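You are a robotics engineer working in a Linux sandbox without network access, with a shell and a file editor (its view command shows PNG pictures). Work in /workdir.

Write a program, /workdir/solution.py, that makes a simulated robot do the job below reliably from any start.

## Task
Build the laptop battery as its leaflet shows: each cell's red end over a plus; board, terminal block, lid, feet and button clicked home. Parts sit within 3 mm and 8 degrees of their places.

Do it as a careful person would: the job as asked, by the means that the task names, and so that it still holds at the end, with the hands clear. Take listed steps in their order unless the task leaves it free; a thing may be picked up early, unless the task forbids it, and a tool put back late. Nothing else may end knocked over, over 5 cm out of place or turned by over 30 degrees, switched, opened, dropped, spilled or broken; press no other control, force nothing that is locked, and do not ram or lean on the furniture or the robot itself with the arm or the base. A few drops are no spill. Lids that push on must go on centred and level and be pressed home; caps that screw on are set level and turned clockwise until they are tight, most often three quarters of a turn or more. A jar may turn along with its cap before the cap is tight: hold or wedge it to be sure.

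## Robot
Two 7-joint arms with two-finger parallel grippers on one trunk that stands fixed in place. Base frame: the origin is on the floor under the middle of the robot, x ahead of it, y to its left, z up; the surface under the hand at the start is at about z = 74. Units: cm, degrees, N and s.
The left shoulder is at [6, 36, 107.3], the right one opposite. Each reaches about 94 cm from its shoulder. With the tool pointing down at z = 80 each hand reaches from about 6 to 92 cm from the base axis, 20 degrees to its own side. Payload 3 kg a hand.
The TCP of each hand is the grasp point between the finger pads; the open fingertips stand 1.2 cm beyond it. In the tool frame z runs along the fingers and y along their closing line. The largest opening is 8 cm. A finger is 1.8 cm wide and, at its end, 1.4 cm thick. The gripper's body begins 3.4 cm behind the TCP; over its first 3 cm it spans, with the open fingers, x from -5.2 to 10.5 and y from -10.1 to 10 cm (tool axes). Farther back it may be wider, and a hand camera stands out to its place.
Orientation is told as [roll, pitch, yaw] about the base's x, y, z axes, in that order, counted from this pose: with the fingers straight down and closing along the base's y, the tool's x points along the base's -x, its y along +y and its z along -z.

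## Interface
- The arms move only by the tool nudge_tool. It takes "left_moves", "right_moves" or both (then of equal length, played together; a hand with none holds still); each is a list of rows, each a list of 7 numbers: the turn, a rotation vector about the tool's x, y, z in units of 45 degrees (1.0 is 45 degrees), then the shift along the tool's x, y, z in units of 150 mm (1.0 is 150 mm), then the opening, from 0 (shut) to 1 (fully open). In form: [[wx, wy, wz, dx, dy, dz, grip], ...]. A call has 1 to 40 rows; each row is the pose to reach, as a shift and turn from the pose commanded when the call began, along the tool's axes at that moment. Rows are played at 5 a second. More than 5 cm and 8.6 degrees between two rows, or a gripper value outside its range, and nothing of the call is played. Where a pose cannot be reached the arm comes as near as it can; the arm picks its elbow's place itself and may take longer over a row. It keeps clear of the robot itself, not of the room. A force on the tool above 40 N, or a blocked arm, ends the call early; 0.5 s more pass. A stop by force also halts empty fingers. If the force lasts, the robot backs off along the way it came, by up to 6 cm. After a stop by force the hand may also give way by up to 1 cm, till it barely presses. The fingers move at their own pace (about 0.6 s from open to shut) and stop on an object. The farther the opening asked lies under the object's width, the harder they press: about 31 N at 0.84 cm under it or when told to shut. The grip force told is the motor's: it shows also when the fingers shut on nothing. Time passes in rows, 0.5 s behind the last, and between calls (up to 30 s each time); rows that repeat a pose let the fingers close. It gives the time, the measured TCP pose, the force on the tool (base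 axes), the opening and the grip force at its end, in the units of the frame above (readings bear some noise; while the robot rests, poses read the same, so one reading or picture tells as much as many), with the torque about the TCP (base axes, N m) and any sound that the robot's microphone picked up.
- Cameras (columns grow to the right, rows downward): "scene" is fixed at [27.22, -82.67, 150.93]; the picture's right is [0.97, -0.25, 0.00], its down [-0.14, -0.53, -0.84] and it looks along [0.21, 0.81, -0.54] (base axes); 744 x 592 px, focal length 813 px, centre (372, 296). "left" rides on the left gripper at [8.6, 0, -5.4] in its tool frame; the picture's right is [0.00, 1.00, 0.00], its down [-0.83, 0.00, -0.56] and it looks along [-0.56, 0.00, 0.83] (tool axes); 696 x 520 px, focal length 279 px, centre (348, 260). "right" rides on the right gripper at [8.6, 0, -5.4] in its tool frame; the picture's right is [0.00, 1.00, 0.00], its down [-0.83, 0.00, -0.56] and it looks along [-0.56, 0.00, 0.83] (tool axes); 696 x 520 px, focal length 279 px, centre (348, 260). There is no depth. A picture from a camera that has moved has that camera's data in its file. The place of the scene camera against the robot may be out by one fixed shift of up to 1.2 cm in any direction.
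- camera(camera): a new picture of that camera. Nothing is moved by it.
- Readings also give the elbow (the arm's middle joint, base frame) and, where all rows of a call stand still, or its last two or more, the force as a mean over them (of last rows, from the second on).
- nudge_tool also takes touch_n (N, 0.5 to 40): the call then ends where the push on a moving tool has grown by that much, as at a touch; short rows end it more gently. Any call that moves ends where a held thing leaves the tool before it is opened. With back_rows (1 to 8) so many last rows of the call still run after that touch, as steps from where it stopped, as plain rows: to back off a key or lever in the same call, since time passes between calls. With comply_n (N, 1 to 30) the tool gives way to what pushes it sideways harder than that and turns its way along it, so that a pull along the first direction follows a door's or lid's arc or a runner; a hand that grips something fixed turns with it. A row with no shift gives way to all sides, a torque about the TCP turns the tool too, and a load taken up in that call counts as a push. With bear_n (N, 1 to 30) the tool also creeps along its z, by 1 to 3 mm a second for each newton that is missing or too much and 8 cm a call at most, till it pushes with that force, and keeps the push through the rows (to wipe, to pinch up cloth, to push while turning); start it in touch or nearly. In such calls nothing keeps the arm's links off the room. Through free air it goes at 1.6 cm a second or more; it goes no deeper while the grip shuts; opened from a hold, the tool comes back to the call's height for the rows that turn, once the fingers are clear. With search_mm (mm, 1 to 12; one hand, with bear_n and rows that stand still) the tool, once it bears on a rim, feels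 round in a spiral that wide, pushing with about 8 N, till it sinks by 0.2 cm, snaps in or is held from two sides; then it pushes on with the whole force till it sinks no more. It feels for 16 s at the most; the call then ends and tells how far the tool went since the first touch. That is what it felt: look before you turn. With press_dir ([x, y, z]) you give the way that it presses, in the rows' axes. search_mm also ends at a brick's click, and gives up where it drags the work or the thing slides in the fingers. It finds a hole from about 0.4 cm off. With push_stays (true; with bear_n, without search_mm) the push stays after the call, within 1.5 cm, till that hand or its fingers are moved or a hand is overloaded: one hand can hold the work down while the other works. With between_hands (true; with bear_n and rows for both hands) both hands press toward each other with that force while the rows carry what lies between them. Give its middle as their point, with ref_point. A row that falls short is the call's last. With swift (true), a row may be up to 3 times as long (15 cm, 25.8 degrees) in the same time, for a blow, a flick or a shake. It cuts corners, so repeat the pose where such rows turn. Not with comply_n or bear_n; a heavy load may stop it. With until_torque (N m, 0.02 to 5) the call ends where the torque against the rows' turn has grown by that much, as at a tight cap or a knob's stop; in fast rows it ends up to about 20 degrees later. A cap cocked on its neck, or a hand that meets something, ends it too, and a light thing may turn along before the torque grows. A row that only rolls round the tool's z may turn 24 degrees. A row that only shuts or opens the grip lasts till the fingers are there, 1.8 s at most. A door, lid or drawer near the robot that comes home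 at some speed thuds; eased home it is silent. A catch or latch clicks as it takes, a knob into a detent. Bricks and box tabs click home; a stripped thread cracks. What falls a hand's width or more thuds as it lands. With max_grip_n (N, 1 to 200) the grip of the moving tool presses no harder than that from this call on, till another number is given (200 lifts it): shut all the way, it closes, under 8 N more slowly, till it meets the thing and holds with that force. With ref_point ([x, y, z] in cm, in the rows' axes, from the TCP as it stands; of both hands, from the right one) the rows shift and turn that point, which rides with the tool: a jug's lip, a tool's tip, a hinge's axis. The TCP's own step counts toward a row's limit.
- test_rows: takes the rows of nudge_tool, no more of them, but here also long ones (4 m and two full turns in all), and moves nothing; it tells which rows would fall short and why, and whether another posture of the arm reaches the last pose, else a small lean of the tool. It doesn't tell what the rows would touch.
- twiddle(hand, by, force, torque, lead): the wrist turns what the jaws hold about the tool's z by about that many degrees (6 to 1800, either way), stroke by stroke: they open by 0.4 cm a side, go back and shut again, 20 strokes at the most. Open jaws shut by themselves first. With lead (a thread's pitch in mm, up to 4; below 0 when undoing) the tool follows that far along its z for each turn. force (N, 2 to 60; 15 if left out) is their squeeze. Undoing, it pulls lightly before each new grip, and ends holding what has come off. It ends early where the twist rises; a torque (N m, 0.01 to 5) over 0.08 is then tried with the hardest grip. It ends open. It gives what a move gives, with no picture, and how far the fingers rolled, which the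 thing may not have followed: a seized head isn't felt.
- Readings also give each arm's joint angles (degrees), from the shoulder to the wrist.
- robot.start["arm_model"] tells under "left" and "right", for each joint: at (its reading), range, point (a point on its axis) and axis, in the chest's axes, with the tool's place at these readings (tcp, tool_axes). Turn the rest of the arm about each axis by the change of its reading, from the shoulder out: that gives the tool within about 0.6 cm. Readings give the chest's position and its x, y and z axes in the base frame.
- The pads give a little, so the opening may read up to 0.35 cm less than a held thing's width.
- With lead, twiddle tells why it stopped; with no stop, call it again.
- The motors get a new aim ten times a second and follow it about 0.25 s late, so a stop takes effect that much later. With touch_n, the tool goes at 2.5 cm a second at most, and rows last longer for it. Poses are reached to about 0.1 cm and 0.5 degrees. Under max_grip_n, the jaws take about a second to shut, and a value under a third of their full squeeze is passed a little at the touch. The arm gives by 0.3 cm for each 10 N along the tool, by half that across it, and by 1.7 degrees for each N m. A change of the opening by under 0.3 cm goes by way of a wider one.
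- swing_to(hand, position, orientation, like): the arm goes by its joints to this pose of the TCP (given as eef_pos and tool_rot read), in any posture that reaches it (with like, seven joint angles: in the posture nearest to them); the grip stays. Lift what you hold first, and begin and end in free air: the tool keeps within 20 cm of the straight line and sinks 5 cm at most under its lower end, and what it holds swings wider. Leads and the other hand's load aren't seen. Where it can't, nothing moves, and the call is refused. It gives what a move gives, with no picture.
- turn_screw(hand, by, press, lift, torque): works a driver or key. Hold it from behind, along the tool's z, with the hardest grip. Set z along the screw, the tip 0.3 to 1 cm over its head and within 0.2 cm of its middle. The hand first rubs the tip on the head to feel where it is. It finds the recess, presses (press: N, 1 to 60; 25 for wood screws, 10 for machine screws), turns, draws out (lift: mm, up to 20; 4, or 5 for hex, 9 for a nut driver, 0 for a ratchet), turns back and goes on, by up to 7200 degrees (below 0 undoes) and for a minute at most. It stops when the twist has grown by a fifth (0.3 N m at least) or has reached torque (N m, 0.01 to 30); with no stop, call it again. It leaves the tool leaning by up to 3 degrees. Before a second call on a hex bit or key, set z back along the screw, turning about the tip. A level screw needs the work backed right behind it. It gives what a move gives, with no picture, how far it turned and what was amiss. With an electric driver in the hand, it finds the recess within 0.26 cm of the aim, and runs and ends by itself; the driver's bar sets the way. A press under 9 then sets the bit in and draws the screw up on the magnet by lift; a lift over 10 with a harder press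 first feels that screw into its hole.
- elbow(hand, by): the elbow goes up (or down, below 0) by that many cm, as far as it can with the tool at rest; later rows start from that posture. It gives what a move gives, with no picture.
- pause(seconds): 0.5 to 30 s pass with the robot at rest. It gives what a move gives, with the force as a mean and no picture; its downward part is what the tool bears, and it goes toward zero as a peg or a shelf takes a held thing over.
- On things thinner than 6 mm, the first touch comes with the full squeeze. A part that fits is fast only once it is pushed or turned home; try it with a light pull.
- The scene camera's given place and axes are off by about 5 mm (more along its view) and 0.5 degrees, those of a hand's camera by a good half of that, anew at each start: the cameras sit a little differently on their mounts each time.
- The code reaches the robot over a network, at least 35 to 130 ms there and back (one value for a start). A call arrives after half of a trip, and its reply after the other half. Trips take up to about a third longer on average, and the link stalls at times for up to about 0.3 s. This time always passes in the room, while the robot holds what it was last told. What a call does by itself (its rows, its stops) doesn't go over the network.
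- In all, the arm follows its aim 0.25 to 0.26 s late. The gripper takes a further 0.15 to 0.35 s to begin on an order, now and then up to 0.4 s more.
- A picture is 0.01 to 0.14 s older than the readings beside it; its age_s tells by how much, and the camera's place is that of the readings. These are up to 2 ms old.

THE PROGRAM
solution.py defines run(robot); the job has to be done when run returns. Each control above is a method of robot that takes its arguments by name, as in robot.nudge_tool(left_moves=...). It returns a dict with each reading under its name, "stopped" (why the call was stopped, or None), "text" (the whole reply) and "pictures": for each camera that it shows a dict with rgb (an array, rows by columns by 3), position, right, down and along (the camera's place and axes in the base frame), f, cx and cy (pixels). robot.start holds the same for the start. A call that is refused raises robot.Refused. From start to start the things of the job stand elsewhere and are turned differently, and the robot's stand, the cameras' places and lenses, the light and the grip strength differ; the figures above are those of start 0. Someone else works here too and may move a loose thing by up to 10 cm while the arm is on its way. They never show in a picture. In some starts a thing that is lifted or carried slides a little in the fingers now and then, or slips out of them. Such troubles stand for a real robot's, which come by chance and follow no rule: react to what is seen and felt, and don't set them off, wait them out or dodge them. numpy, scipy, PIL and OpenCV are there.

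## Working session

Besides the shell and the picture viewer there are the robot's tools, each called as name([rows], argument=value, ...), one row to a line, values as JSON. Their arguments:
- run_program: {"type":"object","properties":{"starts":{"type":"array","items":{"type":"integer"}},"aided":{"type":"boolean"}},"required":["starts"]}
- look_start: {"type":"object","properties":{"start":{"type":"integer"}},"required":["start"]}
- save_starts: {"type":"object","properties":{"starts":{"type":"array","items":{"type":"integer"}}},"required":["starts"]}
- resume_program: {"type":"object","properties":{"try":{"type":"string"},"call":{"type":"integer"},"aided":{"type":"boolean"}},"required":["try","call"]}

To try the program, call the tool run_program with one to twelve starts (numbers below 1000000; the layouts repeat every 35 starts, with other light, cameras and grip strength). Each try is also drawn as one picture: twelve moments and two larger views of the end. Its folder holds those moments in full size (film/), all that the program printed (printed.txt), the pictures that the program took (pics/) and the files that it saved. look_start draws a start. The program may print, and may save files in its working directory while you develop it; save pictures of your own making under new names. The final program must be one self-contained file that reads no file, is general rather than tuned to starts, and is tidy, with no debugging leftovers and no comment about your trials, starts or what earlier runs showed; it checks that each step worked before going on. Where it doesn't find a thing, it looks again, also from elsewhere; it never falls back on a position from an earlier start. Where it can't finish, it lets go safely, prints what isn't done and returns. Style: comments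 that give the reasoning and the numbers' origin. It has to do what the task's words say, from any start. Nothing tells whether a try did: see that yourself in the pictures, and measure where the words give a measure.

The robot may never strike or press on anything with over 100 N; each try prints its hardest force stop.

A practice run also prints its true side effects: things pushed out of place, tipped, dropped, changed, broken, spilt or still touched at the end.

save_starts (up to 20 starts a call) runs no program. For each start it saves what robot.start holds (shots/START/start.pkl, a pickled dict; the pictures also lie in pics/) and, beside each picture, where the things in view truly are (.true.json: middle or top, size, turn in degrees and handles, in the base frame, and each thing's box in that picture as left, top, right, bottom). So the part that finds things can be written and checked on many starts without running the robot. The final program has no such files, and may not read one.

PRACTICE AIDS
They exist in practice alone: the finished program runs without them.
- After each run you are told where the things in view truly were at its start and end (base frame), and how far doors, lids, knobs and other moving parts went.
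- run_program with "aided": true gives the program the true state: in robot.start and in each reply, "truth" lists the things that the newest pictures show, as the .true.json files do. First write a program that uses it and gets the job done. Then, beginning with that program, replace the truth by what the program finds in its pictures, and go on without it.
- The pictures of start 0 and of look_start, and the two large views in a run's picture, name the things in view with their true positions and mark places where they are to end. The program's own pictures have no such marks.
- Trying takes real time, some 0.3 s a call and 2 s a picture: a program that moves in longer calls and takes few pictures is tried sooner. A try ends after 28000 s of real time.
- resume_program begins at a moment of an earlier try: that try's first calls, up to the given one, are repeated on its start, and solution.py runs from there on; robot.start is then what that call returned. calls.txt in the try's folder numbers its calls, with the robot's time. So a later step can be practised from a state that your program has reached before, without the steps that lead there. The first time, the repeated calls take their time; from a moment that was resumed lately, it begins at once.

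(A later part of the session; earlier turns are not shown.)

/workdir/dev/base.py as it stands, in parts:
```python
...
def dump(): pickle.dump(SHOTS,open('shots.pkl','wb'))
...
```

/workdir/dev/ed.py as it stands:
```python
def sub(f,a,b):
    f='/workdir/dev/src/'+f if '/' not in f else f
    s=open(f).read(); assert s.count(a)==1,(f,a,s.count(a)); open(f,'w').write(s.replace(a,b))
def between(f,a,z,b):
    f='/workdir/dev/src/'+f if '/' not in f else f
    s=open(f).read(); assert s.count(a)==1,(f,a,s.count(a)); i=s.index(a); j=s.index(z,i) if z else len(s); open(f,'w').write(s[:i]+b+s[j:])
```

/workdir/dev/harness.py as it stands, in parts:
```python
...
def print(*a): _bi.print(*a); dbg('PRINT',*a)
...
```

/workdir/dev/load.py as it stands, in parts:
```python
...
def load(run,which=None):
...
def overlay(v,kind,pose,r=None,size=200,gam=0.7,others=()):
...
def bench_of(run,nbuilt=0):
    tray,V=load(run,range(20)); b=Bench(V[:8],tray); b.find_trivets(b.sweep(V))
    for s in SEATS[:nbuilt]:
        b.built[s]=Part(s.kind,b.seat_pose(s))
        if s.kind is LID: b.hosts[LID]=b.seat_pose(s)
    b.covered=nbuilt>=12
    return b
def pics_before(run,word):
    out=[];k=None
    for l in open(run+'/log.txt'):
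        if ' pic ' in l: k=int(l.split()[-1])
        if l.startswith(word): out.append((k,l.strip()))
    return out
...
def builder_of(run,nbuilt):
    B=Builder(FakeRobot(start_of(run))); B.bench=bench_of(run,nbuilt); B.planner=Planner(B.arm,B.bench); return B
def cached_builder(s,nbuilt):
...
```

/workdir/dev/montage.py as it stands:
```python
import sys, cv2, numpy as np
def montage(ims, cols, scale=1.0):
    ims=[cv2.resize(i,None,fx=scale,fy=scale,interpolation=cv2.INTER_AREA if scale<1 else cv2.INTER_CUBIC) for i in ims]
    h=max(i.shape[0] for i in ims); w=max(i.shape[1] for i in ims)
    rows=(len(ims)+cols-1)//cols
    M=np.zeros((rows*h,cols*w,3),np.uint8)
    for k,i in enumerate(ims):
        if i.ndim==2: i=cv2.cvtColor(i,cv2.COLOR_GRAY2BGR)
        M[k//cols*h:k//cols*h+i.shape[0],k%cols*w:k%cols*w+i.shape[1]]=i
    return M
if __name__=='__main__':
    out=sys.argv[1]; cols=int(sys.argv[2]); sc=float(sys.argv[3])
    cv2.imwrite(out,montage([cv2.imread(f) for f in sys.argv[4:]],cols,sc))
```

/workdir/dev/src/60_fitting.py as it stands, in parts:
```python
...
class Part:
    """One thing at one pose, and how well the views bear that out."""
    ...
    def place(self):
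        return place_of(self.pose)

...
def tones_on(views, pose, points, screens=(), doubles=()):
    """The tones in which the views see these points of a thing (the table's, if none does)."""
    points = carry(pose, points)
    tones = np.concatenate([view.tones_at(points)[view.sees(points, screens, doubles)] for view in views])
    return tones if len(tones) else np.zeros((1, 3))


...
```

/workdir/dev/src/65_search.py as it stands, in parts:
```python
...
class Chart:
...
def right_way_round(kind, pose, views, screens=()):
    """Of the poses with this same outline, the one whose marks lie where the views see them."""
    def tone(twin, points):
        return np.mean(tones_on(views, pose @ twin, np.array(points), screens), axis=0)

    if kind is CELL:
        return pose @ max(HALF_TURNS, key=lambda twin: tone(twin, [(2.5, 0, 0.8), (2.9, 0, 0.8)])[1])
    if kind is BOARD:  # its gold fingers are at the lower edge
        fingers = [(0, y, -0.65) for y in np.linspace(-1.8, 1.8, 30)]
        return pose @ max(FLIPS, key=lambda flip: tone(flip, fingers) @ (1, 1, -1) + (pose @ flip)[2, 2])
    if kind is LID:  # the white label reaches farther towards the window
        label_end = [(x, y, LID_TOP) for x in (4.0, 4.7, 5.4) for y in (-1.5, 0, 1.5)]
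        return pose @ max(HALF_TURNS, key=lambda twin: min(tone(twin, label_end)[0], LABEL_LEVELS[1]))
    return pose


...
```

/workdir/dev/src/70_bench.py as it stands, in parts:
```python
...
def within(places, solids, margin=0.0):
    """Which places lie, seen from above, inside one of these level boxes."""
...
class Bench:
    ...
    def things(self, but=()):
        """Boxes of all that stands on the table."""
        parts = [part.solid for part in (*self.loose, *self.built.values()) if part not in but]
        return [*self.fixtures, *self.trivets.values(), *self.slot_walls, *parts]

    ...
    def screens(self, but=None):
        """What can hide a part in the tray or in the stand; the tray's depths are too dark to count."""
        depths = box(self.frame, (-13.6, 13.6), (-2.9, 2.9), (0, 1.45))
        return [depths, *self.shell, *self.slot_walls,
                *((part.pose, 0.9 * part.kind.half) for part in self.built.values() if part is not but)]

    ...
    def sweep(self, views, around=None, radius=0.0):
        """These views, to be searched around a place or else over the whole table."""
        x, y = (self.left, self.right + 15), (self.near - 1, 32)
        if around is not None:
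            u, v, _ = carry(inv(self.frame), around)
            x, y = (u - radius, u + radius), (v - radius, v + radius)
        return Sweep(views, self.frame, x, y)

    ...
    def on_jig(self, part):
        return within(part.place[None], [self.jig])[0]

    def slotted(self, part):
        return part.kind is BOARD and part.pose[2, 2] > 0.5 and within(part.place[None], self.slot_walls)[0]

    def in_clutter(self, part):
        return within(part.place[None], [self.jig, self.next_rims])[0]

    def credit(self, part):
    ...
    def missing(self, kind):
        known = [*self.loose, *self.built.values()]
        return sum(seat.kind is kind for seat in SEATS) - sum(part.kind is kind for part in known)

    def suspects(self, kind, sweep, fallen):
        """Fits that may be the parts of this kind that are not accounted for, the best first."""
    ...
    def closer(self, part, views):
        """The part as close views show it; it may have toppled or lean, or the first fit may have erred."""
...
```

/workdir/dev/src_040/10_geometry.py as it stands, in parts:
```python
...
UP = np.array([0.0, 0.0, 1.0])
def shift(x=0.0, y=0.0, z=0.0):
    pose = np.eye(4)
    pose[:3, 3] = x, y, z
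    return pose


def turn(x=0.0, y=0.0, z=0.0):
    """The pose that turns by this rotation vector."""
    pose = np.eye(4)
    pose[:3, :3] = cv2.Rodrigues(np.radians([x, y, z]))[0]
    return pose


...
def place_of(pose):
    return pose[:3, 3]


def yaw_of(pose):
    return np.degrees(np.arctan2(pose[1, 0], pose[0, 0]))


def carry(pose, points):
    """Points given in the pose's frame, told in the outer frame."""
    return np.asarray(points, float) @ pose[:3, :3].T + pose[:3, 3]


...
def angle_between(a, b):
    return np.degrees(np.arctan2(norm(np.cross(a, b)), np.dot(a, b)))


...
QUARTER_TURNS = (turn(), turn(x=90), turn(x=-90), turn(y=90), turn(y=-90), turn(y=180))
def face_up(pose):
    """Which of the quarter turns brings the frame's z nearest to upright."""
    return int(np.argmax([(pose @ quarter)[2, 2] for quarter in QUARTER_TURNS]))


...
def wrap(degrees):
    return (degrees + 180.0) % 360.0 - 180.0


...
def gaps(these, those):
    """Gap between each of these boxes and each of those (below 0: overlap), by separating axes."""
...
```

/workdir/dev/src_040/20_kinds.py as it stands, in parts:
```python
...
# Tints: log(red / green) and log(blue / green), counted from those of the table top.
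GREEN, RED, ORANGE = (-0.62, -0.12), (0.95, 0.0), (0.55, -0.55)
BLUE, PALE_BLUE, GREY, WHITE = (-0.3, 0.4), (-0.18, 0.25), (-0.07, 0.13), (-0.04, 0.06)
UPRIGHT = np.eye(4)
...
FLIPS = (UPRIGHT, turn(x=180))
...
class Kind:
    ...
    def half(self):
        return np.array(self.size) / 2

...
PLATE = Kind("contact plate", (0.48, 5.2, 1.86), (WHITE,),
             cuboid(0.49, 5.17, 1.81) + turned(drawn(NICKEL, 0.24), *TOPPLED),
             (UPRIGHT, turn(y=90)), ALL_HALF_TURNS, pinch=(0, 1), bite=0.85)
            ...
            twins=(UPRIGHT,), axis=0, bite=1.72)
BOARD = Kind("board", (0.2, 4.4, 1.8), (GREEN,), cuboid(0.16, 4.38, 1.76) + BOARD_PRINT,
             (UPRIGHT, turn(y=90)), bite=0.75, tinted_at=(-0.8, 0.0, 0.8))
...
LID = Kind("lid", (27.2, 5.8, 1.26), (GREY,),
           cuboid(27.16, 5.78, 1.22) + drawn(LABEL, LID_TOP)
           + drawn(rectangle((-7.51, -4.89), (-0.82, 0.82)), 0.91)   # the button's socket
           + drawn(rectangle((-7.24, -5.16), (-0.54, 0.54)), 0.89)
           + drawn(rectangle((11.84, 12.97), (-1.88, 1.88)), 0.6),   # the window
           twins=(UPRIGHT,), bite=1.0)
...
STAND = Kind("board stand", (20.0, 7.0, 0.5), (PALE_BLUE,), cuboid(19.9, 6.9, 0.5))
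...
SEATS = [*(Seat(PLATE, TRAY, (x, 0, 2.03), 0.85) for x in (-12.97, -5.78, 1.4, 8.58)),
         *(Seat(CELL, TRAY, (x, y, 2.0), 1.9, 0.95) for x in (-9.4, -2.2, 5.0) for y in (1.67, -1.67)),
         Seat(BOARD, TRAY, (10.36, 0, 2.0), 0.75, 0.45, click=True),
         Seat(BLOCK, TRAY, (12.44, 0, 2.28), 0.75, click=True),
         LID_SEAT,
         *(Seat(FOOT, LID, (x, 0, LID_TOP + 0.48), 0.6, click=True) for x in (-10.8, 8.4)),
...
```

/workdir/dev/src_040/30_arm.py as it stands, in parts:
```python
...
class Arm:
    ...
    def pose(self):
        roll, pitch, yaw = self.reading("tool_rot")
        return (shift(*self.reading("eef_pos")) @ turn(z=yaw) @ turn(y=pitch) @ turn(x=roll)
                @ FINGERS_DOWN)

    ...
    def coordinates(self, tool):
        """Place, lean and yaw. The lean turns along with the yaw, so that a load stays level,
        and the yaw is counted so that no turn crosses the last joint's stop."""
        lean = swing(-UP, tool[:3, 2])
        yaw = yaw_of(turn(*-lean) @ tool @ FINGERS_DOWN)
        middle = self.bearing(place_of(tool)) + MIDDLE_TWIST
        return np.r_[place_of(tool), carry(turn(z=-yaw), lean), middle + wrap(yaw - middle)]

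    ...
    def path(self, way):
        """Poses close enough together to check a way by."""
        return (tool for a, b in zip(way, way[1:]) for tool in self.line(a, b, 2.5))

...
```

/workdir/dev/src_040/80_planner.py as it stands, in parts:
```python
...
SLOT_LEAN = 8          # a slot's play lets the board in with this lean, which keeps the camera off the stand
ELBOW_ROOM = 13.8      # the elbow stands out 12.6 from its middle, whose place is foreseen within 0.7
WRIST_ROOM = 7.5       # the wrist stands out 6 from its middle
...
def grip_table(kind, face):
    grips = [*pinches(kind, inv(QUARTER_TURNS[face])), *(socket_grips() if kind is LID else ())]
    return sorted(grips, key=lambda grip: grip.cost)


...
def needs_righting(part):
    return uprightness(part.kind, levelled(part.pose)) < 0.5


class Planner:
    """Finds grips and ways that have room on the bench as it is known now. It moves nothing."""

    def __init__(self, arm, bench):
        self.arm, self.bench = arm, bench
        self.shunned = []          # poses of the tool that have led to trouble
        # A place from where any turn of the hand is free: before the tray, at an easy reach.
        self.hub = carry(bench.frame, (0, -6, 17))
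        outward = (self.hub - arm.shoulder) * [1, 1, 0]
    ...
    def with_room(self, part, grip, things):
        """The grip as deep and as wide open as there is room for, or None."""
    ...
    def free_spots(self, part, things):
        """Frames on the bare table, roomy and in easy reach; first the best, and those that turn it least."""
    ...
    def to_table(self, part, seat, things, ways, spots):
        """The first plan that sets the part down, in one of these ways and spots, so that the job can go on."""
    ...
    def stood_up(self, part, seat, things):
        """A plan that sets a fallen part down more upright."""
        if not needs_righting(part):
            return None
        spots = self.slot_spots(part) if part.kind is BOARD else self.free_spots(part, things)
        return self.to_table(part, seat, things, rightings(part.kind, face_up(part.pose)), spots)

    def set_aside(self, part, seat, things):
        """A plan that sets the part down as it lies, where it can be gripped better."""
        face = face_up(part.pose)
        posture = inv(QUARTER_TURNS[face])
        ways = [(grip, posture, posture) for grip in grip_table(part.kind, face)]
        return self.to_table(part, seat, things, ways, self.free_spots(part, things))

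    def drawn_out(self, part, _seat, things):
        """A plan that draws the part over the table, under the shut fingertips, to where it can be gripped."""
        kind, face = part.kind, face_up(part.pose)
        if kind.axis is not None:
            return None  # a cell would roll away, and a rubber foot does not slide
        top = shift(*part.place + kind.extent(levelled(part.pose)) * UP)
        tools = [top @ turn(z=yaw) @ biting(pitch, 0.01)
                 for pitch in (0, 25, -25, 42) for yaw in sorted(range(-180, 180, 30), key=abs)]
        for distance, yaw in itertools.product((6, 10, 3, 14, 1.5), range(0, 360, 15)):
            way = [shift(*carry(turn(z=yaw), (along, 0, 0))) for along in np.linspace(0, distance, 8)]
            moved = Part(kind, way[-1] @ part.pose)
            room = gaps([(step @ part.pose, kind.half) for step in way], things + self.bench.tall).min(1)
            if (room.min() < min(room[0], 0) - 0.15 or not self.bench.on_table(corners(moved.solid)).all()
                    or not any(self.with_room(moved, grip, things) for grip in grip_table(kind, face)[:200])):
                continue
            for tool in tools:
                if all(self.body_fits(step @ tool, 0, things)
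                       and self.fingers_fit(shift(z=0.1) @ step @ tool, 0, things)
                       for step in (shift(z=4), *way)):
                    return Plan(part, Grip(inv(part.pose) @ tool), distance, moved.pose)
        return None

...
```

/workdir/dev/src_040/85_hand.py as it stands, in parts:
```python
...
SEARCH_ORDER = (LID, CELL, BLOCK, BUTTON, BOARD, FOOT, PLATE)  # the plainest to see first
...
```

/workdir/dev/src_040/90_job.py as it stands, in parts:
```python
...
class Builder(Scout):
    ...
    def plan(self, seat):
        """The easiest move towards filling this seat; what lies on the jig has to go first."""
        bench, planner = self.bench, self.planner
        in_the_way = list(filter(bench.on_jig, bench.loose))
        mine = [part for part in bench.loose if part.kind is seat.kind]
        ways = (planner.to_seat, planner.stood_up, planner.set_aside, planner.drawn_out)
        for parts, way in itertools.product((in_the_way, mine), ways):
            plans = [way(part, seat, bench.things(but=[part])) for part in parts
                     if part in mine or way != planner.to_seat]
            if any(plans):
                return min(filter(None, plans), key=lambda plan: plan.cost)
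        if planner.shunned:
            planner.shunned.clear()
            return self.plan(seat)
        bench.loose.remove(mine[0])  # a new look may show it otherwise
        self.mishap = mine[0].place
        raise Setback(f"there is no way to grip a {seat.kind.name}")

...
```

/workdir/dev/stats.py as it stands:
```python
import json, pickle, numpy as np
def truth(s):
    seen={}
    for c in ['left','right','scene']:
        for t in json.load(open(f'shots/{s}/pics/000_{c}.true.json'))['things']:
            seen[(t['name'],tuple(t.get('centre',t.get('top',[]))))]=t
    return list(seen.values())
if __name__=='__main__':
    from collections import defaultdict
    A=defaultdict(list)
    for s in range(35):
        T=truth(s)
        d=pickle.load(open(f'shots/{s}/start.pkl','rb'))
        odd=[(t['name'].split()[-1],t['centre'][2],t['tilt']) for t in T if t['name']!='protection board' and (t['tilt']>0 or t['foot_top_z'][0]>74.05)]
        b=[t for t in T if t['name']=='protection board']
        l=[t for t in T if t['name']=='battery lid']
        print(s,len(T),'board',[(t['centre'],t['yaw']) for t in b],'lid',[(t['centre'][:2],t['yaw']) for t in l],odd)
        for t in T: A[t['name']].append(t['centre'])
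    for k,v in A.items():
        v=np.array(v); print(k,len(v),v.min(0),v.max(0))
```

View /workdir/out/a.png

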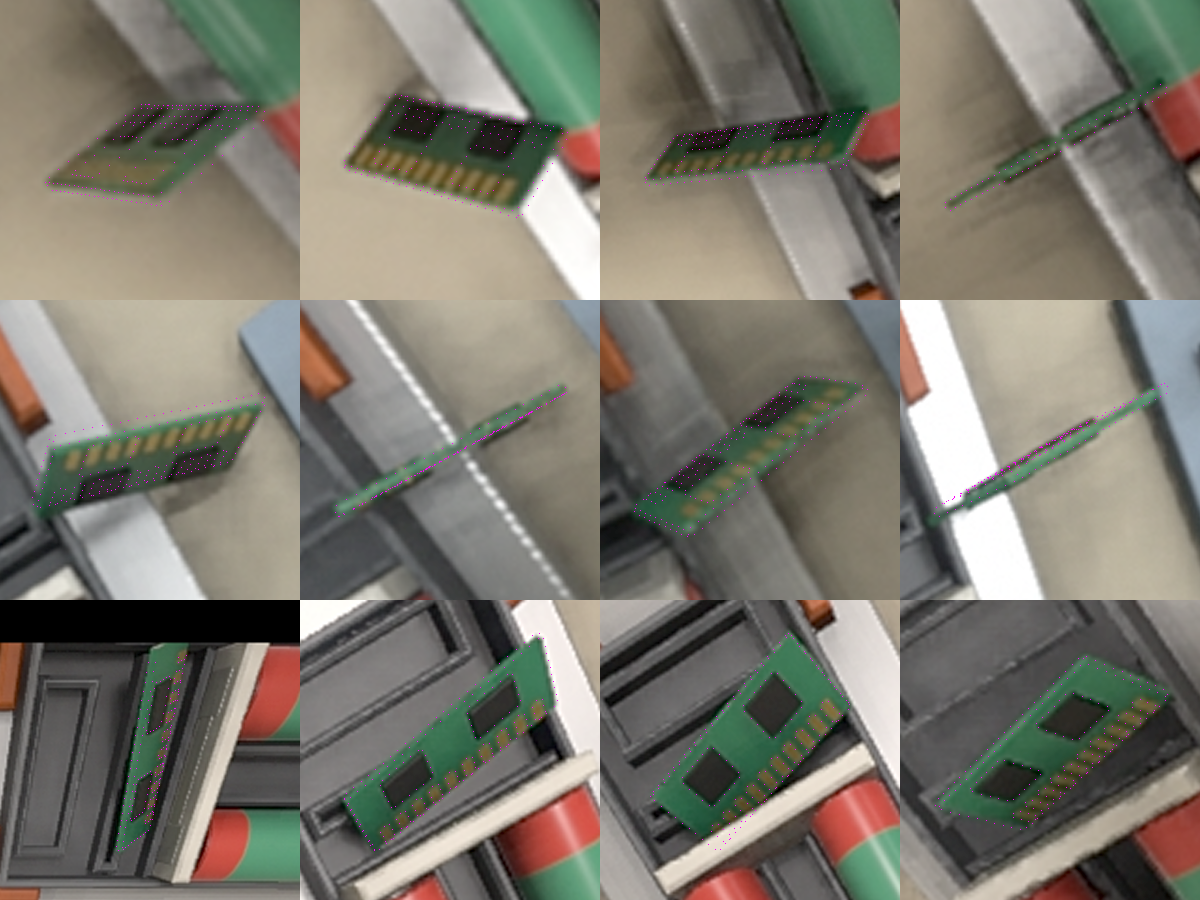

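```bash
cd /workdir && cat > /tmp/b2.py <<'EOF'
exec(open('dev/load.py').read())
import re
SC=[('runs/040_start213',range(86,90),(64.4,8.6,76.1),10),('runs/039_start50',range(128,132),(58.9,15.4,75.9),10),('runs/039_start45',range(334,338),(68.2,10.4,76.2),10)]
for run in sorted(glob.glob('runs/03[5-9]_*')):
    if not os.path.exists(run+'/log.txt') or run[-2:] in('45','50') and '039' in run: continue
    for k,l in pics_before(run,'EXAMINED board'):
        x=[float(x) for x in re.findall(r'-?\d+\.?\d*',l)]
        if len(x)>4: SC.append((run,range(k-3,k+1),x[4:7],10*('039' in run)))
print(len(SC))
out=[]
for run,ex,at,n in SC:
    _,W=load(run,ex); at=np.array(at)
    T=[t for v in W for t in (v.truth or []) if 'board' in t['name']]
    if T and norm(at-T[0]['centre'])>1.5: continue
    if any(r==run and norm(at-a)<0.4 for r,_,a,*_ in out): continue
    out.append((run,ex,at if not T else np.array(T[0]['centre']),n,T and T[0]['tilt'],T and T[0]['yaw']))
pickle.dump(out,open('out/boards.pkl','wb')); print(len(out))
EOF
OMP_NUM_THREADS=1 python /tmp/b2.py; cat > /tmp/b3.py <<'EOF'
exec(open('dev/load.py').read())
SC=pickle.load(open('out/boards.pkl','rb')); B={}
k=int(sys.argv[1])
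for i,(run,ex,at,n,tilt,yaw) in list(enumerate(SC))[k::2]:
    if i>2 and i%3: continue
    if run not in B: B={run:bench_of(run,n)}
    b=B[run]; _,W=load(run,ex)
    q=b.closer(Part(BOARD,shift(*at+[0.3,0.2,0])@turn(z=yaw or -90)),W)
    if q is None: print(i,run[5:],at,tilt,'NONE'); continue
    g=np.array([(0,y,z) for y in(-1.85,0,1.85) for z in (-0.1,0.25,0.6)]); f=np.array([(0, y, -0.65) for y in np.linspace(-1.8, 1.8, 30)])
    print(i,run[5:],at,tilt,'err',q.place-at,round(angle_between(q.pose[:3,2],UP)),'s %.2f t %.2f'%(q.support,q.tint),'green',np.median(tones_on(W,q.pose,g,b.screens()),0),*[np.mean(tones_on(W,q.pose@fl,f,b.screens()),0) for fl in FLIPS])
EOF
(OMP_NUM_THREADS=1 python /tmp/b3.py 0 > /tmp/o0 & OMP_NUM_THREADS=1 python /tmp/b3.py 1 > /tmp/o1; wait); sort -n /tmp/o0 /tmp/o1
```

```text
232
133
0 040_start213 [64.4  8.6 76.1] [] err [-0.07  0.14  0.07] 40 s 0.44 t 0.35 green [-0.8  -0.27 -0.2 ] [-1.32 -0.3  -0.1 ] [-0.69 -0.16 -0.27]
1 039_start50 [58.9 15.4 75.9] 150 err [ 0.08 -0.01 -0.  ] 30 s 0.46 t 0.45 green [-0.52 -0.34 -0.16] [-0.88 -0.29 -0.06] [-0.47 -0.31 -0.22]
2 039_start45 [68.2 10.4 76.2] 48 err [ 0.06 -0.02  0.07] 48 s 0.52 t 0.44 green [-0.78 -0.9  -0.23] [-0.93 -0.21 -0.35] [-0.74 -0.8  -0.21]
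3 035_start39 [39.4  4.3 74.2] 90 err [-0.01 -0.02 -0.05] 90 s 0.69 t 0.58 green [-0.65 -0.75 -0.2 ] [-0.4  -0.1  -0.41] [-1.03 -0.52 -0.12]
6 035_start44 [58.2 10.9 74.7] 90 err [-0.06 -0.06  0.04] 90 s 0.64 t 0.52 green [-0.43 -0.74 -0.22] [-0.37 -0.13 -0.42] [-0.73 -0.59 -0.13]
9 035_start44 [58.6 12.4 74.6] 54 err [-0.02 -0.01  0.02] 54 s 0.63 t 0.55 green [-0.56 -0.76 -0.23] [-0.54 -0.19 -0.37] [-0.75 -0.65 -0.16]
12 035_start49 [63.9  4.6 74.7] 44 err [ 0.01  0.   -0.  ] 45 s 0.58 t 0.44 green [-0.76 -0.85 -0.24] [-0.69 -0.15 -0.37] [-0.79 -0.68 -0.18]
15 035_start52 [52.7  9.5 74.2] 90 err [ 0.01 -0.03 -0.  ] 90 s 0.62 t 0.59 green [-0.36 -0.69 -0.19] [-0.13 -0.05 -0.41] [-0.61 -0.52 -0.11]
18 035_start55 [51.1  7.9 74.5] 90 err [ 0.04  0.01 -0.03] 90 s 0.63 t 0.53 green [-0.61 -0.79 -0.23] [-0.29 -0.07 -0.42] [-0.89 -0.57 -0.14]
21 035_start55 [58.8 -0.6 74.6] 51 err [-0.03  0.02  0.02] 52 s 0.63 t 0.51 green [-0.55 -0.81 -0.23] [-0.47 -0.15 -0.38] [-0.67 -0.73 -0.19]
24 035_start61 [58.8 -1.  74.2] 90 err [-0.01  0.09 -0.01] 90 s 0.49 t 0.41 green [-0.53 -0.76 -0.18] [-0.21 -0.03 -0.38] [-0.73 -0.44 -0.05]
27 036_start39 [ 40.6 -13.7  74.2] 90 err [-0.06 -0.04 -0.01] 90 s 0.64 t 0.58 green [-0.42 -0.74 -0.19] [-0.15 -0.1  -0.39] [-0.67 -0.57 -0.11]
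30 036_start39 [49.1  3.4 75.8] 91 err [-0.04 -0.01 -0.01] 91 s 0.66 t 0.50 green [-0.36 -0.83 -0.21] [-0.33 -0.14 -0.43] [-0.68 -0.62 -0.12]
33 036_start44 [63.6  4.6 74.7] 44 err [-0.02  0.01 -0.04] 44 s 0.54 t 0.41 green [-0.72 -0.85 -0.25] [-0.75 -0.16 -0.36] [-0.84 -0.69 -0.19]
36 036_start49 [57.5 -6.7 74.2] 90 err [-0.01 -0.06  0.02] 90 s 0.68 t 0.53 green [-0.39 -0.69 -0.2 ] [-0.21 -0.11 -0.4 ] [-0.68 -0.51 -0.1 ]
39 036_start49 [63.7  4.4 74.6] 51 err [0.04 0.03 0.01] 52 s 0.62 t 0.46 green [-0.81 -0.84 -0.24] [-0.75 -0.17 -0.39] [-0.87 -0.71 -0.19]
42 036_start52 [40.7 24.8 74.2] 90 err [-0.01  0.03 -0.02] 90 s 0.67 t 0.51 green [-0.63 -0.76 -0.21] [-0.32 -0.07 -0.42] [-0.87 -0.59 -0.15]
45 036_start52 [48.7 19.2 74.5] 62 err [-0.01  0.01 -0.02] 62 s 0.66 t 0.52 green [-0.62 -0.77 -0.22] [-0.41 -0.09 -0.4 ] [-0.71 -0.65 -0.16]
48 036_start55 [58.7  5.1 76.1] 0 err [-0.03 -0.01  0.02] 2 s 0.76 t 0.66 green [-0.8  -0.68 -0.16] [0. 0. 0.] [-0.56 -0.63 -0.14]
51 036_start61 [54.   7.6 74.8] 29 err [-0.02 -0.02  0.04] 29 s 0.49 t 0.60 green [-0.49 -0.67 -0.21] [-0.47 -0.2  -0.24] [-0.58 -0.65 -0.17]
54 036_start61 [54.   7.6 74.8] 29 err [-0.02 -0.03  0.05] 30 s 0.48 t 0.61 green [-0.51 -0.69 -0.21] [-0.51 -0.21 -0.25] [-0.61 -0.67 -0.18]
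57 037_start38 [66.9  5.4 76.1] 90 err [-0.03 -0.07  0.04] 89 s 0.57 t 0.44 green [-0.42 -0.81 -0.22] [-0.17 -0.1  -0.38] [-0.65 -0.58 -0.12]
60 037_start38 [53.2 -9.  74.2] 90 err [0.03 0.02 0.02] 90 s 0.62 t 0.53 green [-0.32 -0.78 -0.2 ] [-0.2  -0.11 -0.38] [-0.61 -0.57 -0.11]
63 037_start44 [55.8 12.5 74.2] 90 err [-0.03  0.01 -0.04] 90 s 0.66 t 0.47 green [-0.64 -0.77 -0.22] [-0.43 -0.1  -0.41] [-0.93 -0.55 -0.13]
66 037_start44 [51.8 12.  74.2] 90 err [ 0.05 -0.01  0.02] 90 s 0.65 t 0.50 green [-0.66 -0.76 -0.22] [-0.4  -0.09 -0.42] [-0.9  -0.56 -0.15]
69 037_start44 [48.2 11.6 74.2] 90 err [-0.02 -0.    0.01] 90 s 0.66 t 0.53 green [-0.75 -0.74 -0.22] [-0.46 -0.08 -0.43] [-1.01 -0.56 -0.15]
72 037_start47 [63.6  4.6 74.7] 45 err [ 0.01 -0.   -0.01] 45 s 0.62 t 0.43 green [-0.65 -0.88 -0.24] [-0.68 -0.2  -0.36] [-0.77 -0.72 -0.18]
75 037_start47 [65.1  3.5 74.2] 90 err [0.04 0.01 0.  ] 90 s 0.70 t 0.47 green [-0.32 -0.77 -0.2 ] [-0.26 -0.14 -0.41] [-0.78 -0.51 -0.09]
78 037_start52 [48.8 19.6 74.7] 45 err [-0.04 -0.01 -0.04] 45 s 0.56 t 0.54 green [-0.62 -0.74 -0.23] [-0.57 -0.11 -0.37] [-0.78 -0.69 -0.19]
81 037_start57 [55.7  8.7 74.4] 90 err [-0.01 -0.   -0.03] 89 s 0.66 t 0.45 green [-0.53 -0.77 -0.22] [-0.23 -0.14 -0.35] [-0.73 -0.55 -0.13]
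84 037_start57 [63.8  4.1 74.2] 90 err [ 0.02  0.01 -0.03] 90 s 0.59 t 0.38 green [-0.46 -0.75 -0.18] [-0.13 -0.13 -0.32] [-0.65 -0.38 -0.03]
87 037_start61 [ 50.7 -11.9  74.2] 90 err [-0.02 -0.    0.  ] 90 s 0.60 t 0.51 green [-0.37 -0.76 -0.18] [-0.19 -0.05 -0.39] [-0.64 -0.54 -0.1 ]
90 038_start38 [62.5  7.1 74.2] 90 err [-0.03 -0.02 -0.02] 90 s 0.64 t 0.54 green [-0.45 -0.81 -0.21] [-0.36 -0.11 -0.41] [-0.78 -0.63 -0.15]
93 038_start38 [68.4  8.  75.9] 91 err [-0.04  0.03  0.03] 90 s 0.60 t 0.56 green [-0.49 -0.78 -0.19] [-0.32 -0.08 -0.4 ] [-0.79 -0.61 -0.14]
96 038_start44 [56.  12.6 74.2] 90 err [ 0.05  0.04 -0.02] 90 s 0.67 t 0.47 green [-0.54 -0.76 -0.22] [-0.34 -0.1  -0.39] [-0.88 -0.54 -0.13]
99 038_start44 [55.1 22.4 74.4] 97 err [0.06 0.   0.04] 97 s 0.64 t 0.55 green [-0.76 -0.8  -0.24] [-0.53 -0.1  -0.46] [-1.07 -0.58 -0.17]
102 038_start47 [51.3 32.2 75.4] 6 err [0.01 0.08 0.04] 0 s 0.75 t 0.78 green [-0.81 -0.59 -0.09] [0. 0. 0.] [-0.71 -0.6  -0.11]
105 038_start52 [40.4 25.4 74.5] 86 err [-0.01 -0.02  0.  ] 85 s 0.63 t 0.55 green [-0.48 -0.74 -0.2 ] [-0.18 -0.06 -0.4 ] [-0.74 -0.56 -0.13]
108 038_start52 [38.9 36.9 75.3] 27 err [ 0.05 -0.03  0.05] 27 s 0.71 t 0.63 green [-0.83 -0.89 -0.18] [0. 0. 0.] [-0.9  -0.72 -0.17]
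111 038_start57 [50.4  6.1 74.2] 90 err [ 0.03 -0.01 -0.03] 90 s 0.66 t 0.54 green [-0.59 -0.77 -0.21] [-0.39 -0.12 -0.38] [-0.9  -0.55 -0.12]
114 038_start57 [56.1 16.7 74.6] 90 err [-0.04 -0.    0.03] 90 s 0.68 t 0.58 green [-0.45 -0.58 -0.13] [-0.14 -0.08 -0.36] [-0.73 -0.43 -0.07]
117 038_start61 [52.7  4.3 74.2] 90 err [-0.05  0.04 -0.03] 90 s 0.61 t 0.58 green [-0.54 -0.74 -0.2 ] [-0.32 -0.06 -0.4 ] [-0.82 -0.57 -0.13]
120 038_start61 [52.5 15.6 74.5] 88 err [-0.02  0.03  0.05] 87 s 0.61 t 0.61 green [-0.56 -0.76 -0.19] [-0.28 -0.06 -0.39] [-0.75 -0.61 -0.14]
123 039_start42 [56.4  6.  74.2] 90 err [-0.05 -0.02 -0.02] 90 s 0.59 t 0.54 green [-0.56 -0.8  -0.2 ] [-0.32 -0.08 -0.41] [-0.71 -0.61 -0.14]
126 039_start43 [38.   6.6 74.2] 90 err [ 0.03  0.04 -0.03] 90 s 0.65 t 0.52 green [-0.45 -0.81 -0.21] [-0.25 -0.12 -0.4 ] [-0.76 -0.57 -0.12]
129 039_start48 [38.7  8.1 74.4] 110 err [-0.04 -0.01  0.05] 108 s 0.68 t 0.46 green [-0.95 -0.85 -0.24] [-0.74 -0.21 -0.45] [-1.35 -0.58 -0.17]
132 039_start48 [36.1 22.7 75.4] 8 err [0.03 0.11 0.01] 0 s 0.72 t 0.79 green [-0.99 -0.6  -0.11] [0. 0. 0.] [-0.94 -0.56 -0.12]
```

```bash
cd /workdir && cat > /tmp/e4.py <<'EOF'
exec(open('dev/ed.py').read())
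between('65_search.py','''    if kind is BOARD:  # its gold''','''    if kind is LID:  # the white''','''    if kind is BOARD:  # its gold fingers are at the lower edge; if it stands straight, a slot hides them
        fingers = [(0, y, -0.65) for y in np.linspace(-1.8, 1.8, 30)]
        return pose @ max(FLIPS, key=lambda flip: tone(flip, fingers) @ (1, 1, -1) + 0.2 * (flip is UPRIGHT)
                          + 2 * ((pose @ flip)[2, 2] > 0.95))
''')
sub('20_kinds.py','''GREEN, RED, ORANGE = (-0.62, -0.12), (0.95, 0.0), (0.55, -0.55)''','''GREEN, DEEP_GREEN, RED, ORANGE = (-0.62, -0.12), (-0.8, -0.22), (0.95, 0.0), (0.55, -0.55)''')
sub('20_kinds.py','''(0.2, 4.4, 1.8), (GREEN,),''','''(0.2, 4.4, 1.8), (GREEN, DEEP_GREEN),''')
sub('70_bench.py','''        return within(part.place[None], [self.jig, self.next_rims])[0]
''','''        """Whether look-alikes are likely at its place; on the jig, the board's are all known."""
        return within(part.place[None], [self.next_rims])[0] or (self.on_jig(part) and part.kind is not BOARD)
''')
EOF
python /tmp/e4.py; cat > /tmp/b4.py <<'EOF'
exec(open('dev/load.py').read())
SC=pickle.load(open('out/boards.pkl','rb')); ims=[]; P=[]
for i,(run,ex,at,n,tilt,yaw) in list(enumerate(SC))[:3]:
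    B=builder_of(run,n); b=B.bench; _,W=load(run,ex)
    q=b.closer(Part(BOARD,shift(*at+[0.3,0.2,0])@turn(z=yaw or -90)),W)
    print(i,run[5:],at,tilt,'err',q.place-at,round(angle_between(q.pose[:3,2],UP)),'s %.2f t %.2f'%(q.support,q.tint))
    for v in W: ims.append(overlay(v,BOARD,q.pose,size=300))
    b.loose=[q]; P.append(inv(b.frame)@q.pose)
    for way in (B.planner.to_seat,B.planner.stood_up,B.planner.set_aside):
        t=time.time(); p=way(q,SEATS[10],b.things(but=[q]))
        print('  ',way.__name__,round(time.time()-t,1),p and (round(p.cost,1),B.arm.coordinates(q.pose@p.grip.tool),p.grip.width,p.grip.opening,place_of(p.goal),p.goal[:3,2]))
pickle.dump(P,open('out/boardposes.pkl','wb'))
cv2.imwrite('out/a.png',np.vstack([np.hstack(ims[i:i+4]) for i in range(0,len(ims),4)]))
EOF
OMP_NUM_THREADS=1 python /tmp/b4.py
```

```text
0 040_start213 [64.4  8.6 76.1] [] err [-0.05  0.22  0.11] 140 s 0.46 t 0.35
   to_seat 0.1 None
   stood_up 1.0 None
   set_aside 18.3 None
1 039_start50 [58.9 15.4 75.9] 150 err [ 0.07 -0.01 -0.04] 150 s 0.59 t 0.45
   to_seat 0.0 None
   stood_up 0.2 None
   set_aside 18.6 None
2 039_start45 [68.2 10.4 76.2] 48 err [ 0.06 -0.02  0.07] 48 s 0.52 t 0.72
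   to_seat 0.1 None
   stood_up 0.4 None
   set_aside 2.1 (np.float64(15.5), array([ 66.51,  11.16,  77.59, -23.97,  12.51,   0.  ,  58.14]), np.float64(1.8000000000000003), np.float64(4.090546914842734), array([60.57, -2.44, 74.09]), array([-0.99,  0.16,  0.  ]))
```

View /workdir/out/a.png

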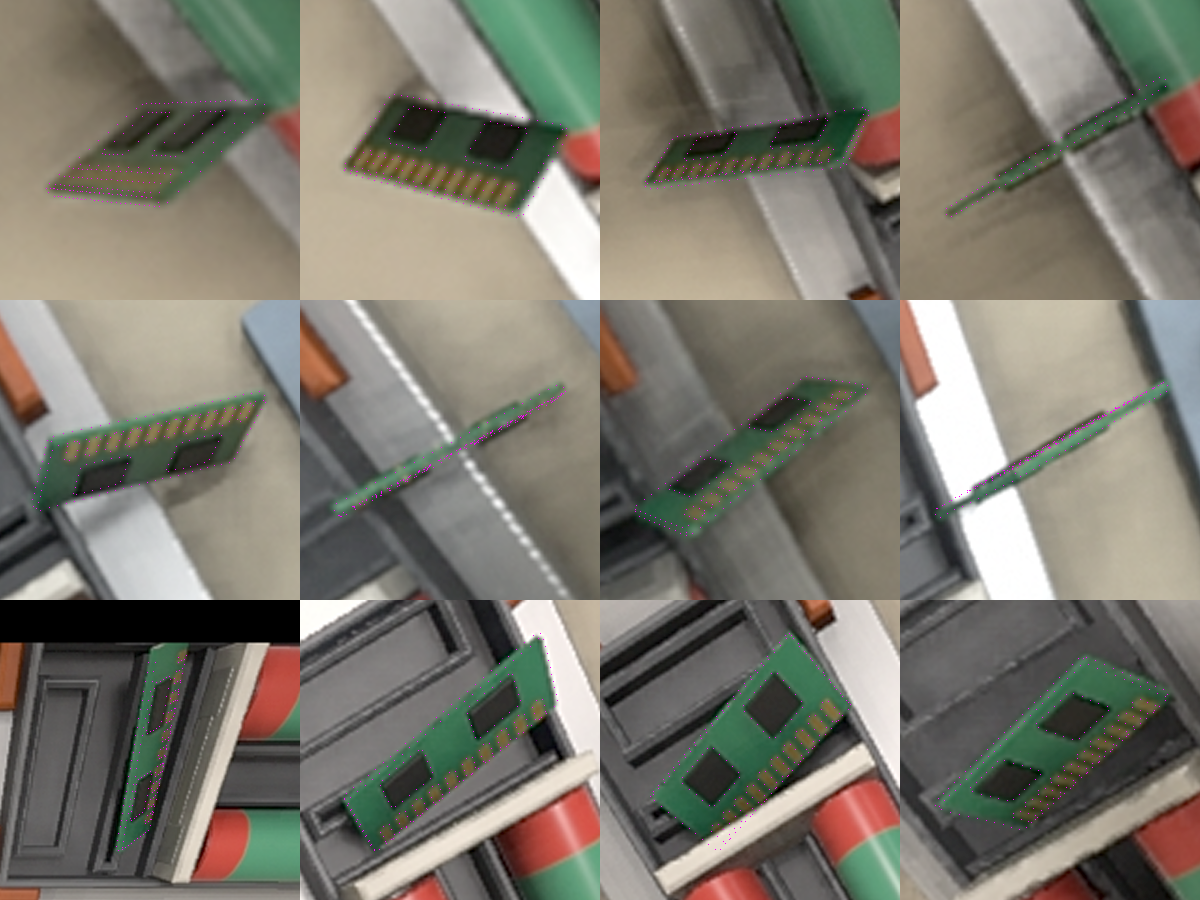

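```bash
cd /workdir && cat > /tmp/e5.py <<'EOF'
exec(open('dev/ed.py').read())
sub('80_planner.py','''class Planner:''','''def tipping_axis(part):
    """The edge on which the board stands, as it does only in a slot or by chance; else zeros."""
    return np.cross((1, 0, 0), QUARTER_TURNS[face_up(part.pose)][:3, 2]).round() * (part.kind is BOARD)


class Planner:''')
sub('80_planner.py','''        if not needs_righting(part):
            return None
''','''        if not needs_righting(part) or tipping_axis(part).any():
            return None
''')
between('80_planner.py','''    def set_aside(''','''    def drawn_out(''','''    def set_aside(self, part, seat, things):
        """A plan that sets the part down where it can be gripped better: as it lies, or so that it falls flat."""
        face = face_up(part.pose)
        postures = [inv(QUARTER_TURNS[face]) @ turn(*angle * tipping_axis(part)) for angle in (TIPPING, 90)]
        ways = [(grip, *postures) for grip in grip_table(part.kind, face)]
        return self.to_table(part, seat, things, ways, self.free_spots(part, things))

    def freed(self, part, seat, _things):
        """A plan that sets aside another part, which leaves the hand no room at this one."""
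        bench = self.bench
        others = [other for other in bench.loose if other is not part and not bench.slotted(other)]
        fixed = bench.things(but=[part, *others])
        grips = (grip for grip in grip_table(part.kind, face_up(part.pose)) if self.with_room(part, grip, fixed))
        blocking = [other for grip in itertools.islice(grips, 20) for other in others
                    if not self.with_room(part, grip, [other.solid, *fixed])]
        plans = (self.set_aside(other, seat, bench.things(but=[other])) for other in dict.fromkeys(blocking))
        return next(filter(None, plans), None)

''')
sub('80_planner.py','''ELBOW_ROOM = 13.8 ''','''TIPPING = 16           # the board falls off its edge from a lean of 6 degrees on
ELBOW_ROOM = 13.8 ''')
sub('90_job.py','''planner.set_aside, planner.drawn_out)''','''planner.set_aside, planner.freed, planner.drawn_out)''')
EOF
python /tmp/e5.py; OMP_NUM_THREADS=1 python /tmp/b4.py; cat > /tmp/p1.py <<'EOF'
exec(open('dev/load.py').read())
k=int(sys.argv[1]); rng=np.random.default_rng(k); from collections import Counter; C=Counter(); t0=time.time()
kind={'p':PLATE,'b':BOARD}[sys.argv[2]]; n={'p':3,'b':10}[sys.argv[2]]
while time.time()-t0<float(sys.argv[3]):
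    s=int(rng.choice(list(pickle.load(open('out/benches.pkl','rb'))))); B=cached_builder(s,n); b=B.bench; P=B.planner
    for _ in range(4):
        while True:
            q=Part(kind,b.frame@shift(rng.uniform(-22,20),rng.uniform(-11,8),kind.half[0])@turn(z=rng.uniform(0,360))@turn(y=90))
            if gaps([q.solid],b.things()).min()>0: break
        b.loose.append(q); t=time.time(); name='none'
        for way in (P.stood_up,P.set_aside,P.freed,P.drawn_out):
            p=way(q,SEATS[n],b.things(but=[q]))
            if p: name=way.__name__; break
        C[name]+=1
        if name not in('stood_up','set_aside'): print(s,carry(inv(b.frame),q.place),round(wrap(yaw_of(q.pose@turn(y=-90))-yaw_of(b.frame))),name,p and p.part.kind.name,round(time.time()-t,1),'alley %.1f'%gaps([b.jig],[b.trivets[STAND]]).min(),flush=True)
        b.loose.remove(q)
print(C)
EOF
(OMP_NUM_THREADS=1 python /tmp/p1.py 0 p 200 > /tmp/o0 & OMP_NUM_THREADS=1 python /tmp/p1.py 1 b 200 > /tmp/o1; wait); cat /tmp/o0 /tmp/o1
```

```text
0 040_start213 [64.4  8.6 76.1] [] err [-0.05  0.22  0.11] 140 s 0.46 t 0.35
   to_seat 0.1 None
   stood_up 0.0 None
   set_aside 0.7 (np.float64(0.6), array([  63.58,    8.77,   77.19,   -2.27,   33.28,    0.  , -179.52]), np.float64(0.2000000000000005), np.float64(1.6000000000000005), array([57.61, -2.9 , 74.89]), array([ 0.13,  0.24, -0.96]))
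1 039_start50 [58.9 15.4 75.9] 150 err [ 0.07 -0.01 -0.04] 150 s 0.59 t 0.45
   to_seat 0.0 None
   stood_up 0.0 None
   set_aside 0.1 (np.float64(0.6), array([ 58.39,  15.41,  76.97,   0.3 , -23.03,   0.  ,  -2.7 ]), np.float64(0.2000000000000005), np.float64(1.6000000000000005), array([58.71,  2.54, 74.91]), array([ 0.24,  0.13, -0.96]))
2 039_start45 [68.2 10.4 76.2] 48 err [ 0.06 -0.02  0.07] 48 s 0.52 t 0.72
   to_seat 0.1 None
   stood_up 0.4 None
   set_aside 2.2 (np.float64(15.5), array([ 66.51,  11.16,  77.59, -23.97,  12.51,   0.  ,  58.14]), np.float64(1.8000000000000003), np.float64(4.090546914842734), array([60.57, -2.44, 74.09]), array([-0.99,  0.16,  0.  ]))
12 [19.3   4.9   0.24] -80 freed lid 6.4 alley 3.7
31 [3.95 6.22 0.24] 105 freed lid 7.0 alley 1.9
1 [-9.71 -7.07  0.24] 65 freed button 14.5 alley 4.4
13 [-18.6   -7.52   0.24] 4 freed cell 6.7 alley 4.4
1 [-1.88 -6.68  0.24] -79 freed button 6.3 alley 4.4
Counter({'set_aside': 683, 'stood_up': 260, 'freed': 5})
30 [6.46 6.16 0.1 ] 72 freed lid 6.6 alley 4.5
33 [-7.34  6.65  0.1 ] 113 freed lid 5.4 alley 4.6
25 [-4.72 -6.32  0.1 ] -76 drawn_out board 9.2 alley 2.9
6 [9.81 6.   0.1 ] -103 freed lid 6.1 alley 1.5
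4 [10.11  6.65  0.1 ] -74 freed lid 5.3 alley 2.5
34 [-18.25  -2.12   0.1 ] -24 drawn_out board 8.9 alley 2.2
31 [2.51 6.22 0.1 ] 76 freed lid 6.6 alley 1.9
17 [-12.37  -7.09   0.1 ] 172 drawn_out board 7.8 alley 1.5
30 [3.73 6.48 0.1 ] 62 freed lid 7.9 alley 4.5
Counter({'set_aside': 731, 'stood_up': 120, 'freed': 6, 'drawn_out': 3})
```

```bash
cd /workdir && cat > /tmp/p2.py <<'EOF'
exec(open('dev/load.py').read())
run='runs/041_start213'; B=builder_of(run,3); b=B.bench; P=B.planner
_,V=load(run,range(20)); sw=b.sweep(V)
for kind in SEARCH_ORDER[:-1]: b.loose+=b.suspects(kind,sw,False)[:b.missing(kind)]
k=pics_before(run,'EXAMINED contact')[1][0]; _,W=load(run,range(k-3,k+1))
q=b.closer(Part(PLATE,shift(62.15,27.12,74.28)@turn(z=19)@turn(y=90)),W); b.loose.append(q)
for way in (P.stood_up,P.set_aside,P.freed,P.drawn_out):
    t=time.time(); p=way(q,SEATS[3],b.things(but=[q]))
    print('  ',way.__name__,round(time.time()-t,1),p and (p.part.kind.name,round(p.cost,1),B.arm.coordinates(p.part.pose@p.grip.tool),p.grip.width,p.grip.opening,place_of(p.goal),p.goal[:3,2]))
EOF
OMP_NUM_THREADS=1 python /tmp/p2.py; grep -l "does not slide\|did not come down on" runs/*/printed.txt; grep -h -A9 "^PLAN.*\] 0.0$" runs/0[23]*/log.txt | grep "^PLAN\|bear_n" | cut -c1-250 | head -30
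```

```text
   stood_up 0.6 None
   set_aside 6.1 None
   freed 2.3 ('cell', np.float64(0.0), array([ 59.72,  33.81,  75.58,  -0.07,   4.64,   0.  , -74.23]), np.float64(1.8), np.float64(3.2), array([ 53.27, -10.5 ,  74.9 ]), array([0., 0., 1.]))
   drawn_out 0.3 ('contact plate', 6, array([62.15, 27.12, 75.74, -0.  , -0.  ,  0.  , -0.  ]), 0.0, 0.0, array([62.15, 21.12, 74.27]), array([0.95, 0.32, 0.  ]))
runs/032_start2/printed.txt
runs/032_start3/printed.txt
runs/032_start8/printed.txt
runs/034_start39/printed.txt
runs/034_start44/printed.txt
runs/034_start49/printed.txt
runs/034_start52/printed.txt
runs/034_start55/printed.txt
runs/034_start61/printed.txt
runs/035_start49/printed.txt
runs/035_start52/printed.txt
runs/035_start61/printed.txt
runs/036_start52/printed.txt
runs/037_start44/printed.txt
runs/037_start52/printed.txt
runs/041_start213/printed.txt
PLAN lid False 6 [  87.64   12.93   76.79    0.     25.      0.   -180.  ] 0.0
  . 573 t954 {'bear_n': 4.0} [84.63, 18.17, 76.77] [0.1, 25.0, 180.0] F [0.4, -2.2, 4.8] w 0.02 q [5, 64, 10, 72, -33, 22, -145] e 32   
PLAN lid False 6 [  86.76   14.53   76.81   -0.     25.      0.   -150.  ] 0.0
  . 593 t985 {'bear_n': 4.0} [85.2, 20.33, 76.78] [0.2, 24.9, -149.7] F [-0.1, -3.0, 5.6] w 0.01 q [12, 65, 1, 66, -33, 34, -113] e 29   
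PLAN lid False 6 [  86.11   17.44   76.76    0.     25.      0.   -150.  ] 0.0
  . 613 t1016 {'bear_n': 4.0} [81.84, 21.45, 76.73] [-0.1, 24.8, -149.8] F [1.4, -3.0, 3.9] w 0.0 q [12, 58, 0, 79, -36, 29, -108] e 29   
PLAN lid False 6 [  87.65   12.93   76.78    0.     25.      0.   -180.  ] 0.0
  . 573 t1029 {'bear_n': 4.0} [84.74, 18.03, 76.75] [0.5, 24.8, -179.8] F [0.2, -2.7, 3.0] w 0.0 q [12, 63, 1, 73, -17, 20, -153] e 29   
PLAN lid False 6 [73.19 20.52 76.51 -0.   -0.    0.    0.  ] 0.0
PLAN lid False 6 [74.43  8.27 76.52  0.   -0.    0.    0.  ] 0.0
  . 363 t655 {'bear_n': 4.0, 'touch_n': 16.0} [71.5, 3.06, 76.5] [0.1, 0.0, 0.0] F [-0.5, 3.9, 5.2] w 0.03 q [58, 70, -47, 73, 54, 59, 3] e 12   
PLAN lid False 10 [70.02 14.44 76.52  0.   -0.    0.   -0.  ] 0.0
  . 385 t674 {'bear_n': 4.0, 'touch_n': 16.0} [69.98, 12.87, 76.51] [0.0, 0.0, -0.1] F [-1.1, -0.9, 1.1] w 0.01 q [19, 48, 1, 94, -2, 38, 21] e 26 in row 5 (left hand): the force on the tool changed by as much as was asked; the commanded p  | y lid [
PLAN lid False 6 [  81.72   12.65   76.76   -0.     25.      0.   -120.  ] 0.0
  . 378 t678 {'bear_n': 4.0, 'touch_n': 16.0} [80.54, 11.38, 76.77] [0.0, 25.2, -120.1] F [-1.4, -1.2, 2.9] w 0.01 q [36, 71, -23, 57, -4, 53, -90] e 19 in row 6 (left hand): the force on the tool changed by as much as was asked; the commanded p  | y
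PLAN lid False 6 [73.47 16.78 76.52 -0.    0.    0.    0.  ] 0.0
  . 361 t639 {'bear_n': 4.0, 'touch_n': 16.0} [70.52, 22.0, 76.52] [-0.1, -0.2, -0.1] F [1.2, -1.5, 2.7] w 0.0 q [45, 54, -37, 97, 44, 44, -13] e 18   
PLAN lid False 6 [61.89  3.53 76.48  0.    0.    0.    0.  ] 0.0
  . 365 t651 {'bear_n': 4.0, 'touch_n': 16.0} [61.88, 4.72, 76.51] [0.0, -0.1, 0.1] F [-0.2, -1.2, 0.7] w 0.0 q [49, 45, -20, 104, 25, 36, 14] e 17 in row 5 (left hand): the force on the tool changed by as much as was asked; the commanded p  | y lid 
PLAN lid False 6 [  87.64   12.91   76.79    0.     25.      0.   -180.  ] 0.0
  . 414 t724 {'bear_n': 4.0, 'touch_n': 26.0} [84.68, 18.08, 76.78] [0.3, 24.9, 180.0] F [1.9, -2.7, 3.4] w 0.0 q [-1, 65, 18, 71, -44, 25, -139] e 34   
PLAN lid False 6 [  86.72   14.49   76.77    0.     25.      0.   -150.  ] 0.0
  . 434 t754 {'bear_n': 4.0, 'touch_n': 26.0} [85.15, 20.17, 76.76] [0.4, 25.2, -149.6] F [1.7, -3.4, 4.7] w 0.0 q [7, 66, 9, 66, -43, 36, -108] e 31   
PLAN lid False 6 [  85.85   18.44   76.79   -0.     25.      0.   -150.  ] 0.0
  . 454 t785 {'bear_n': 4.0, 'touch_n': 26.0} [82.8, 13.27, 76.77] [0.1, 25.0, -150.0] F [1.1, 2.8, 3.9] w 0.0 q [14, 65, 8, 66, -42, 38, -104] e 27   
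PLAN board False 6 [43.53  5.45 76.11 -0.   -0.    0.   -0.  ] 0.0
  . 438 t775 {'bear_n': 4.0, 'touch_n': 26.0} [37.72, 3.95, 75.27] [0.0, -0.2, -0.1] F [0.3, 0.8, 0.2] w 0.02 q [89, 33, -34, 139, 56, 21, 5] e 13   
PLAN board False 6 [43.01  5.38 76.19 -0.   -0.    0.    0.  ] 0.0
  . 458 t814 {'bear_n': 4.0, 'touch_n': 26.0} [37.26, 5.43, 75.72] [0.1, -0.3, 0.0] F [5.6, 0.7, 4.5] w 0.01 q [88, 31, -33, 142, 56, 20, 4] e 14   
PLAN board False 6 [ 42.18   5.79  76.36   0.    25.     0.   -90.  ] 0.0
```

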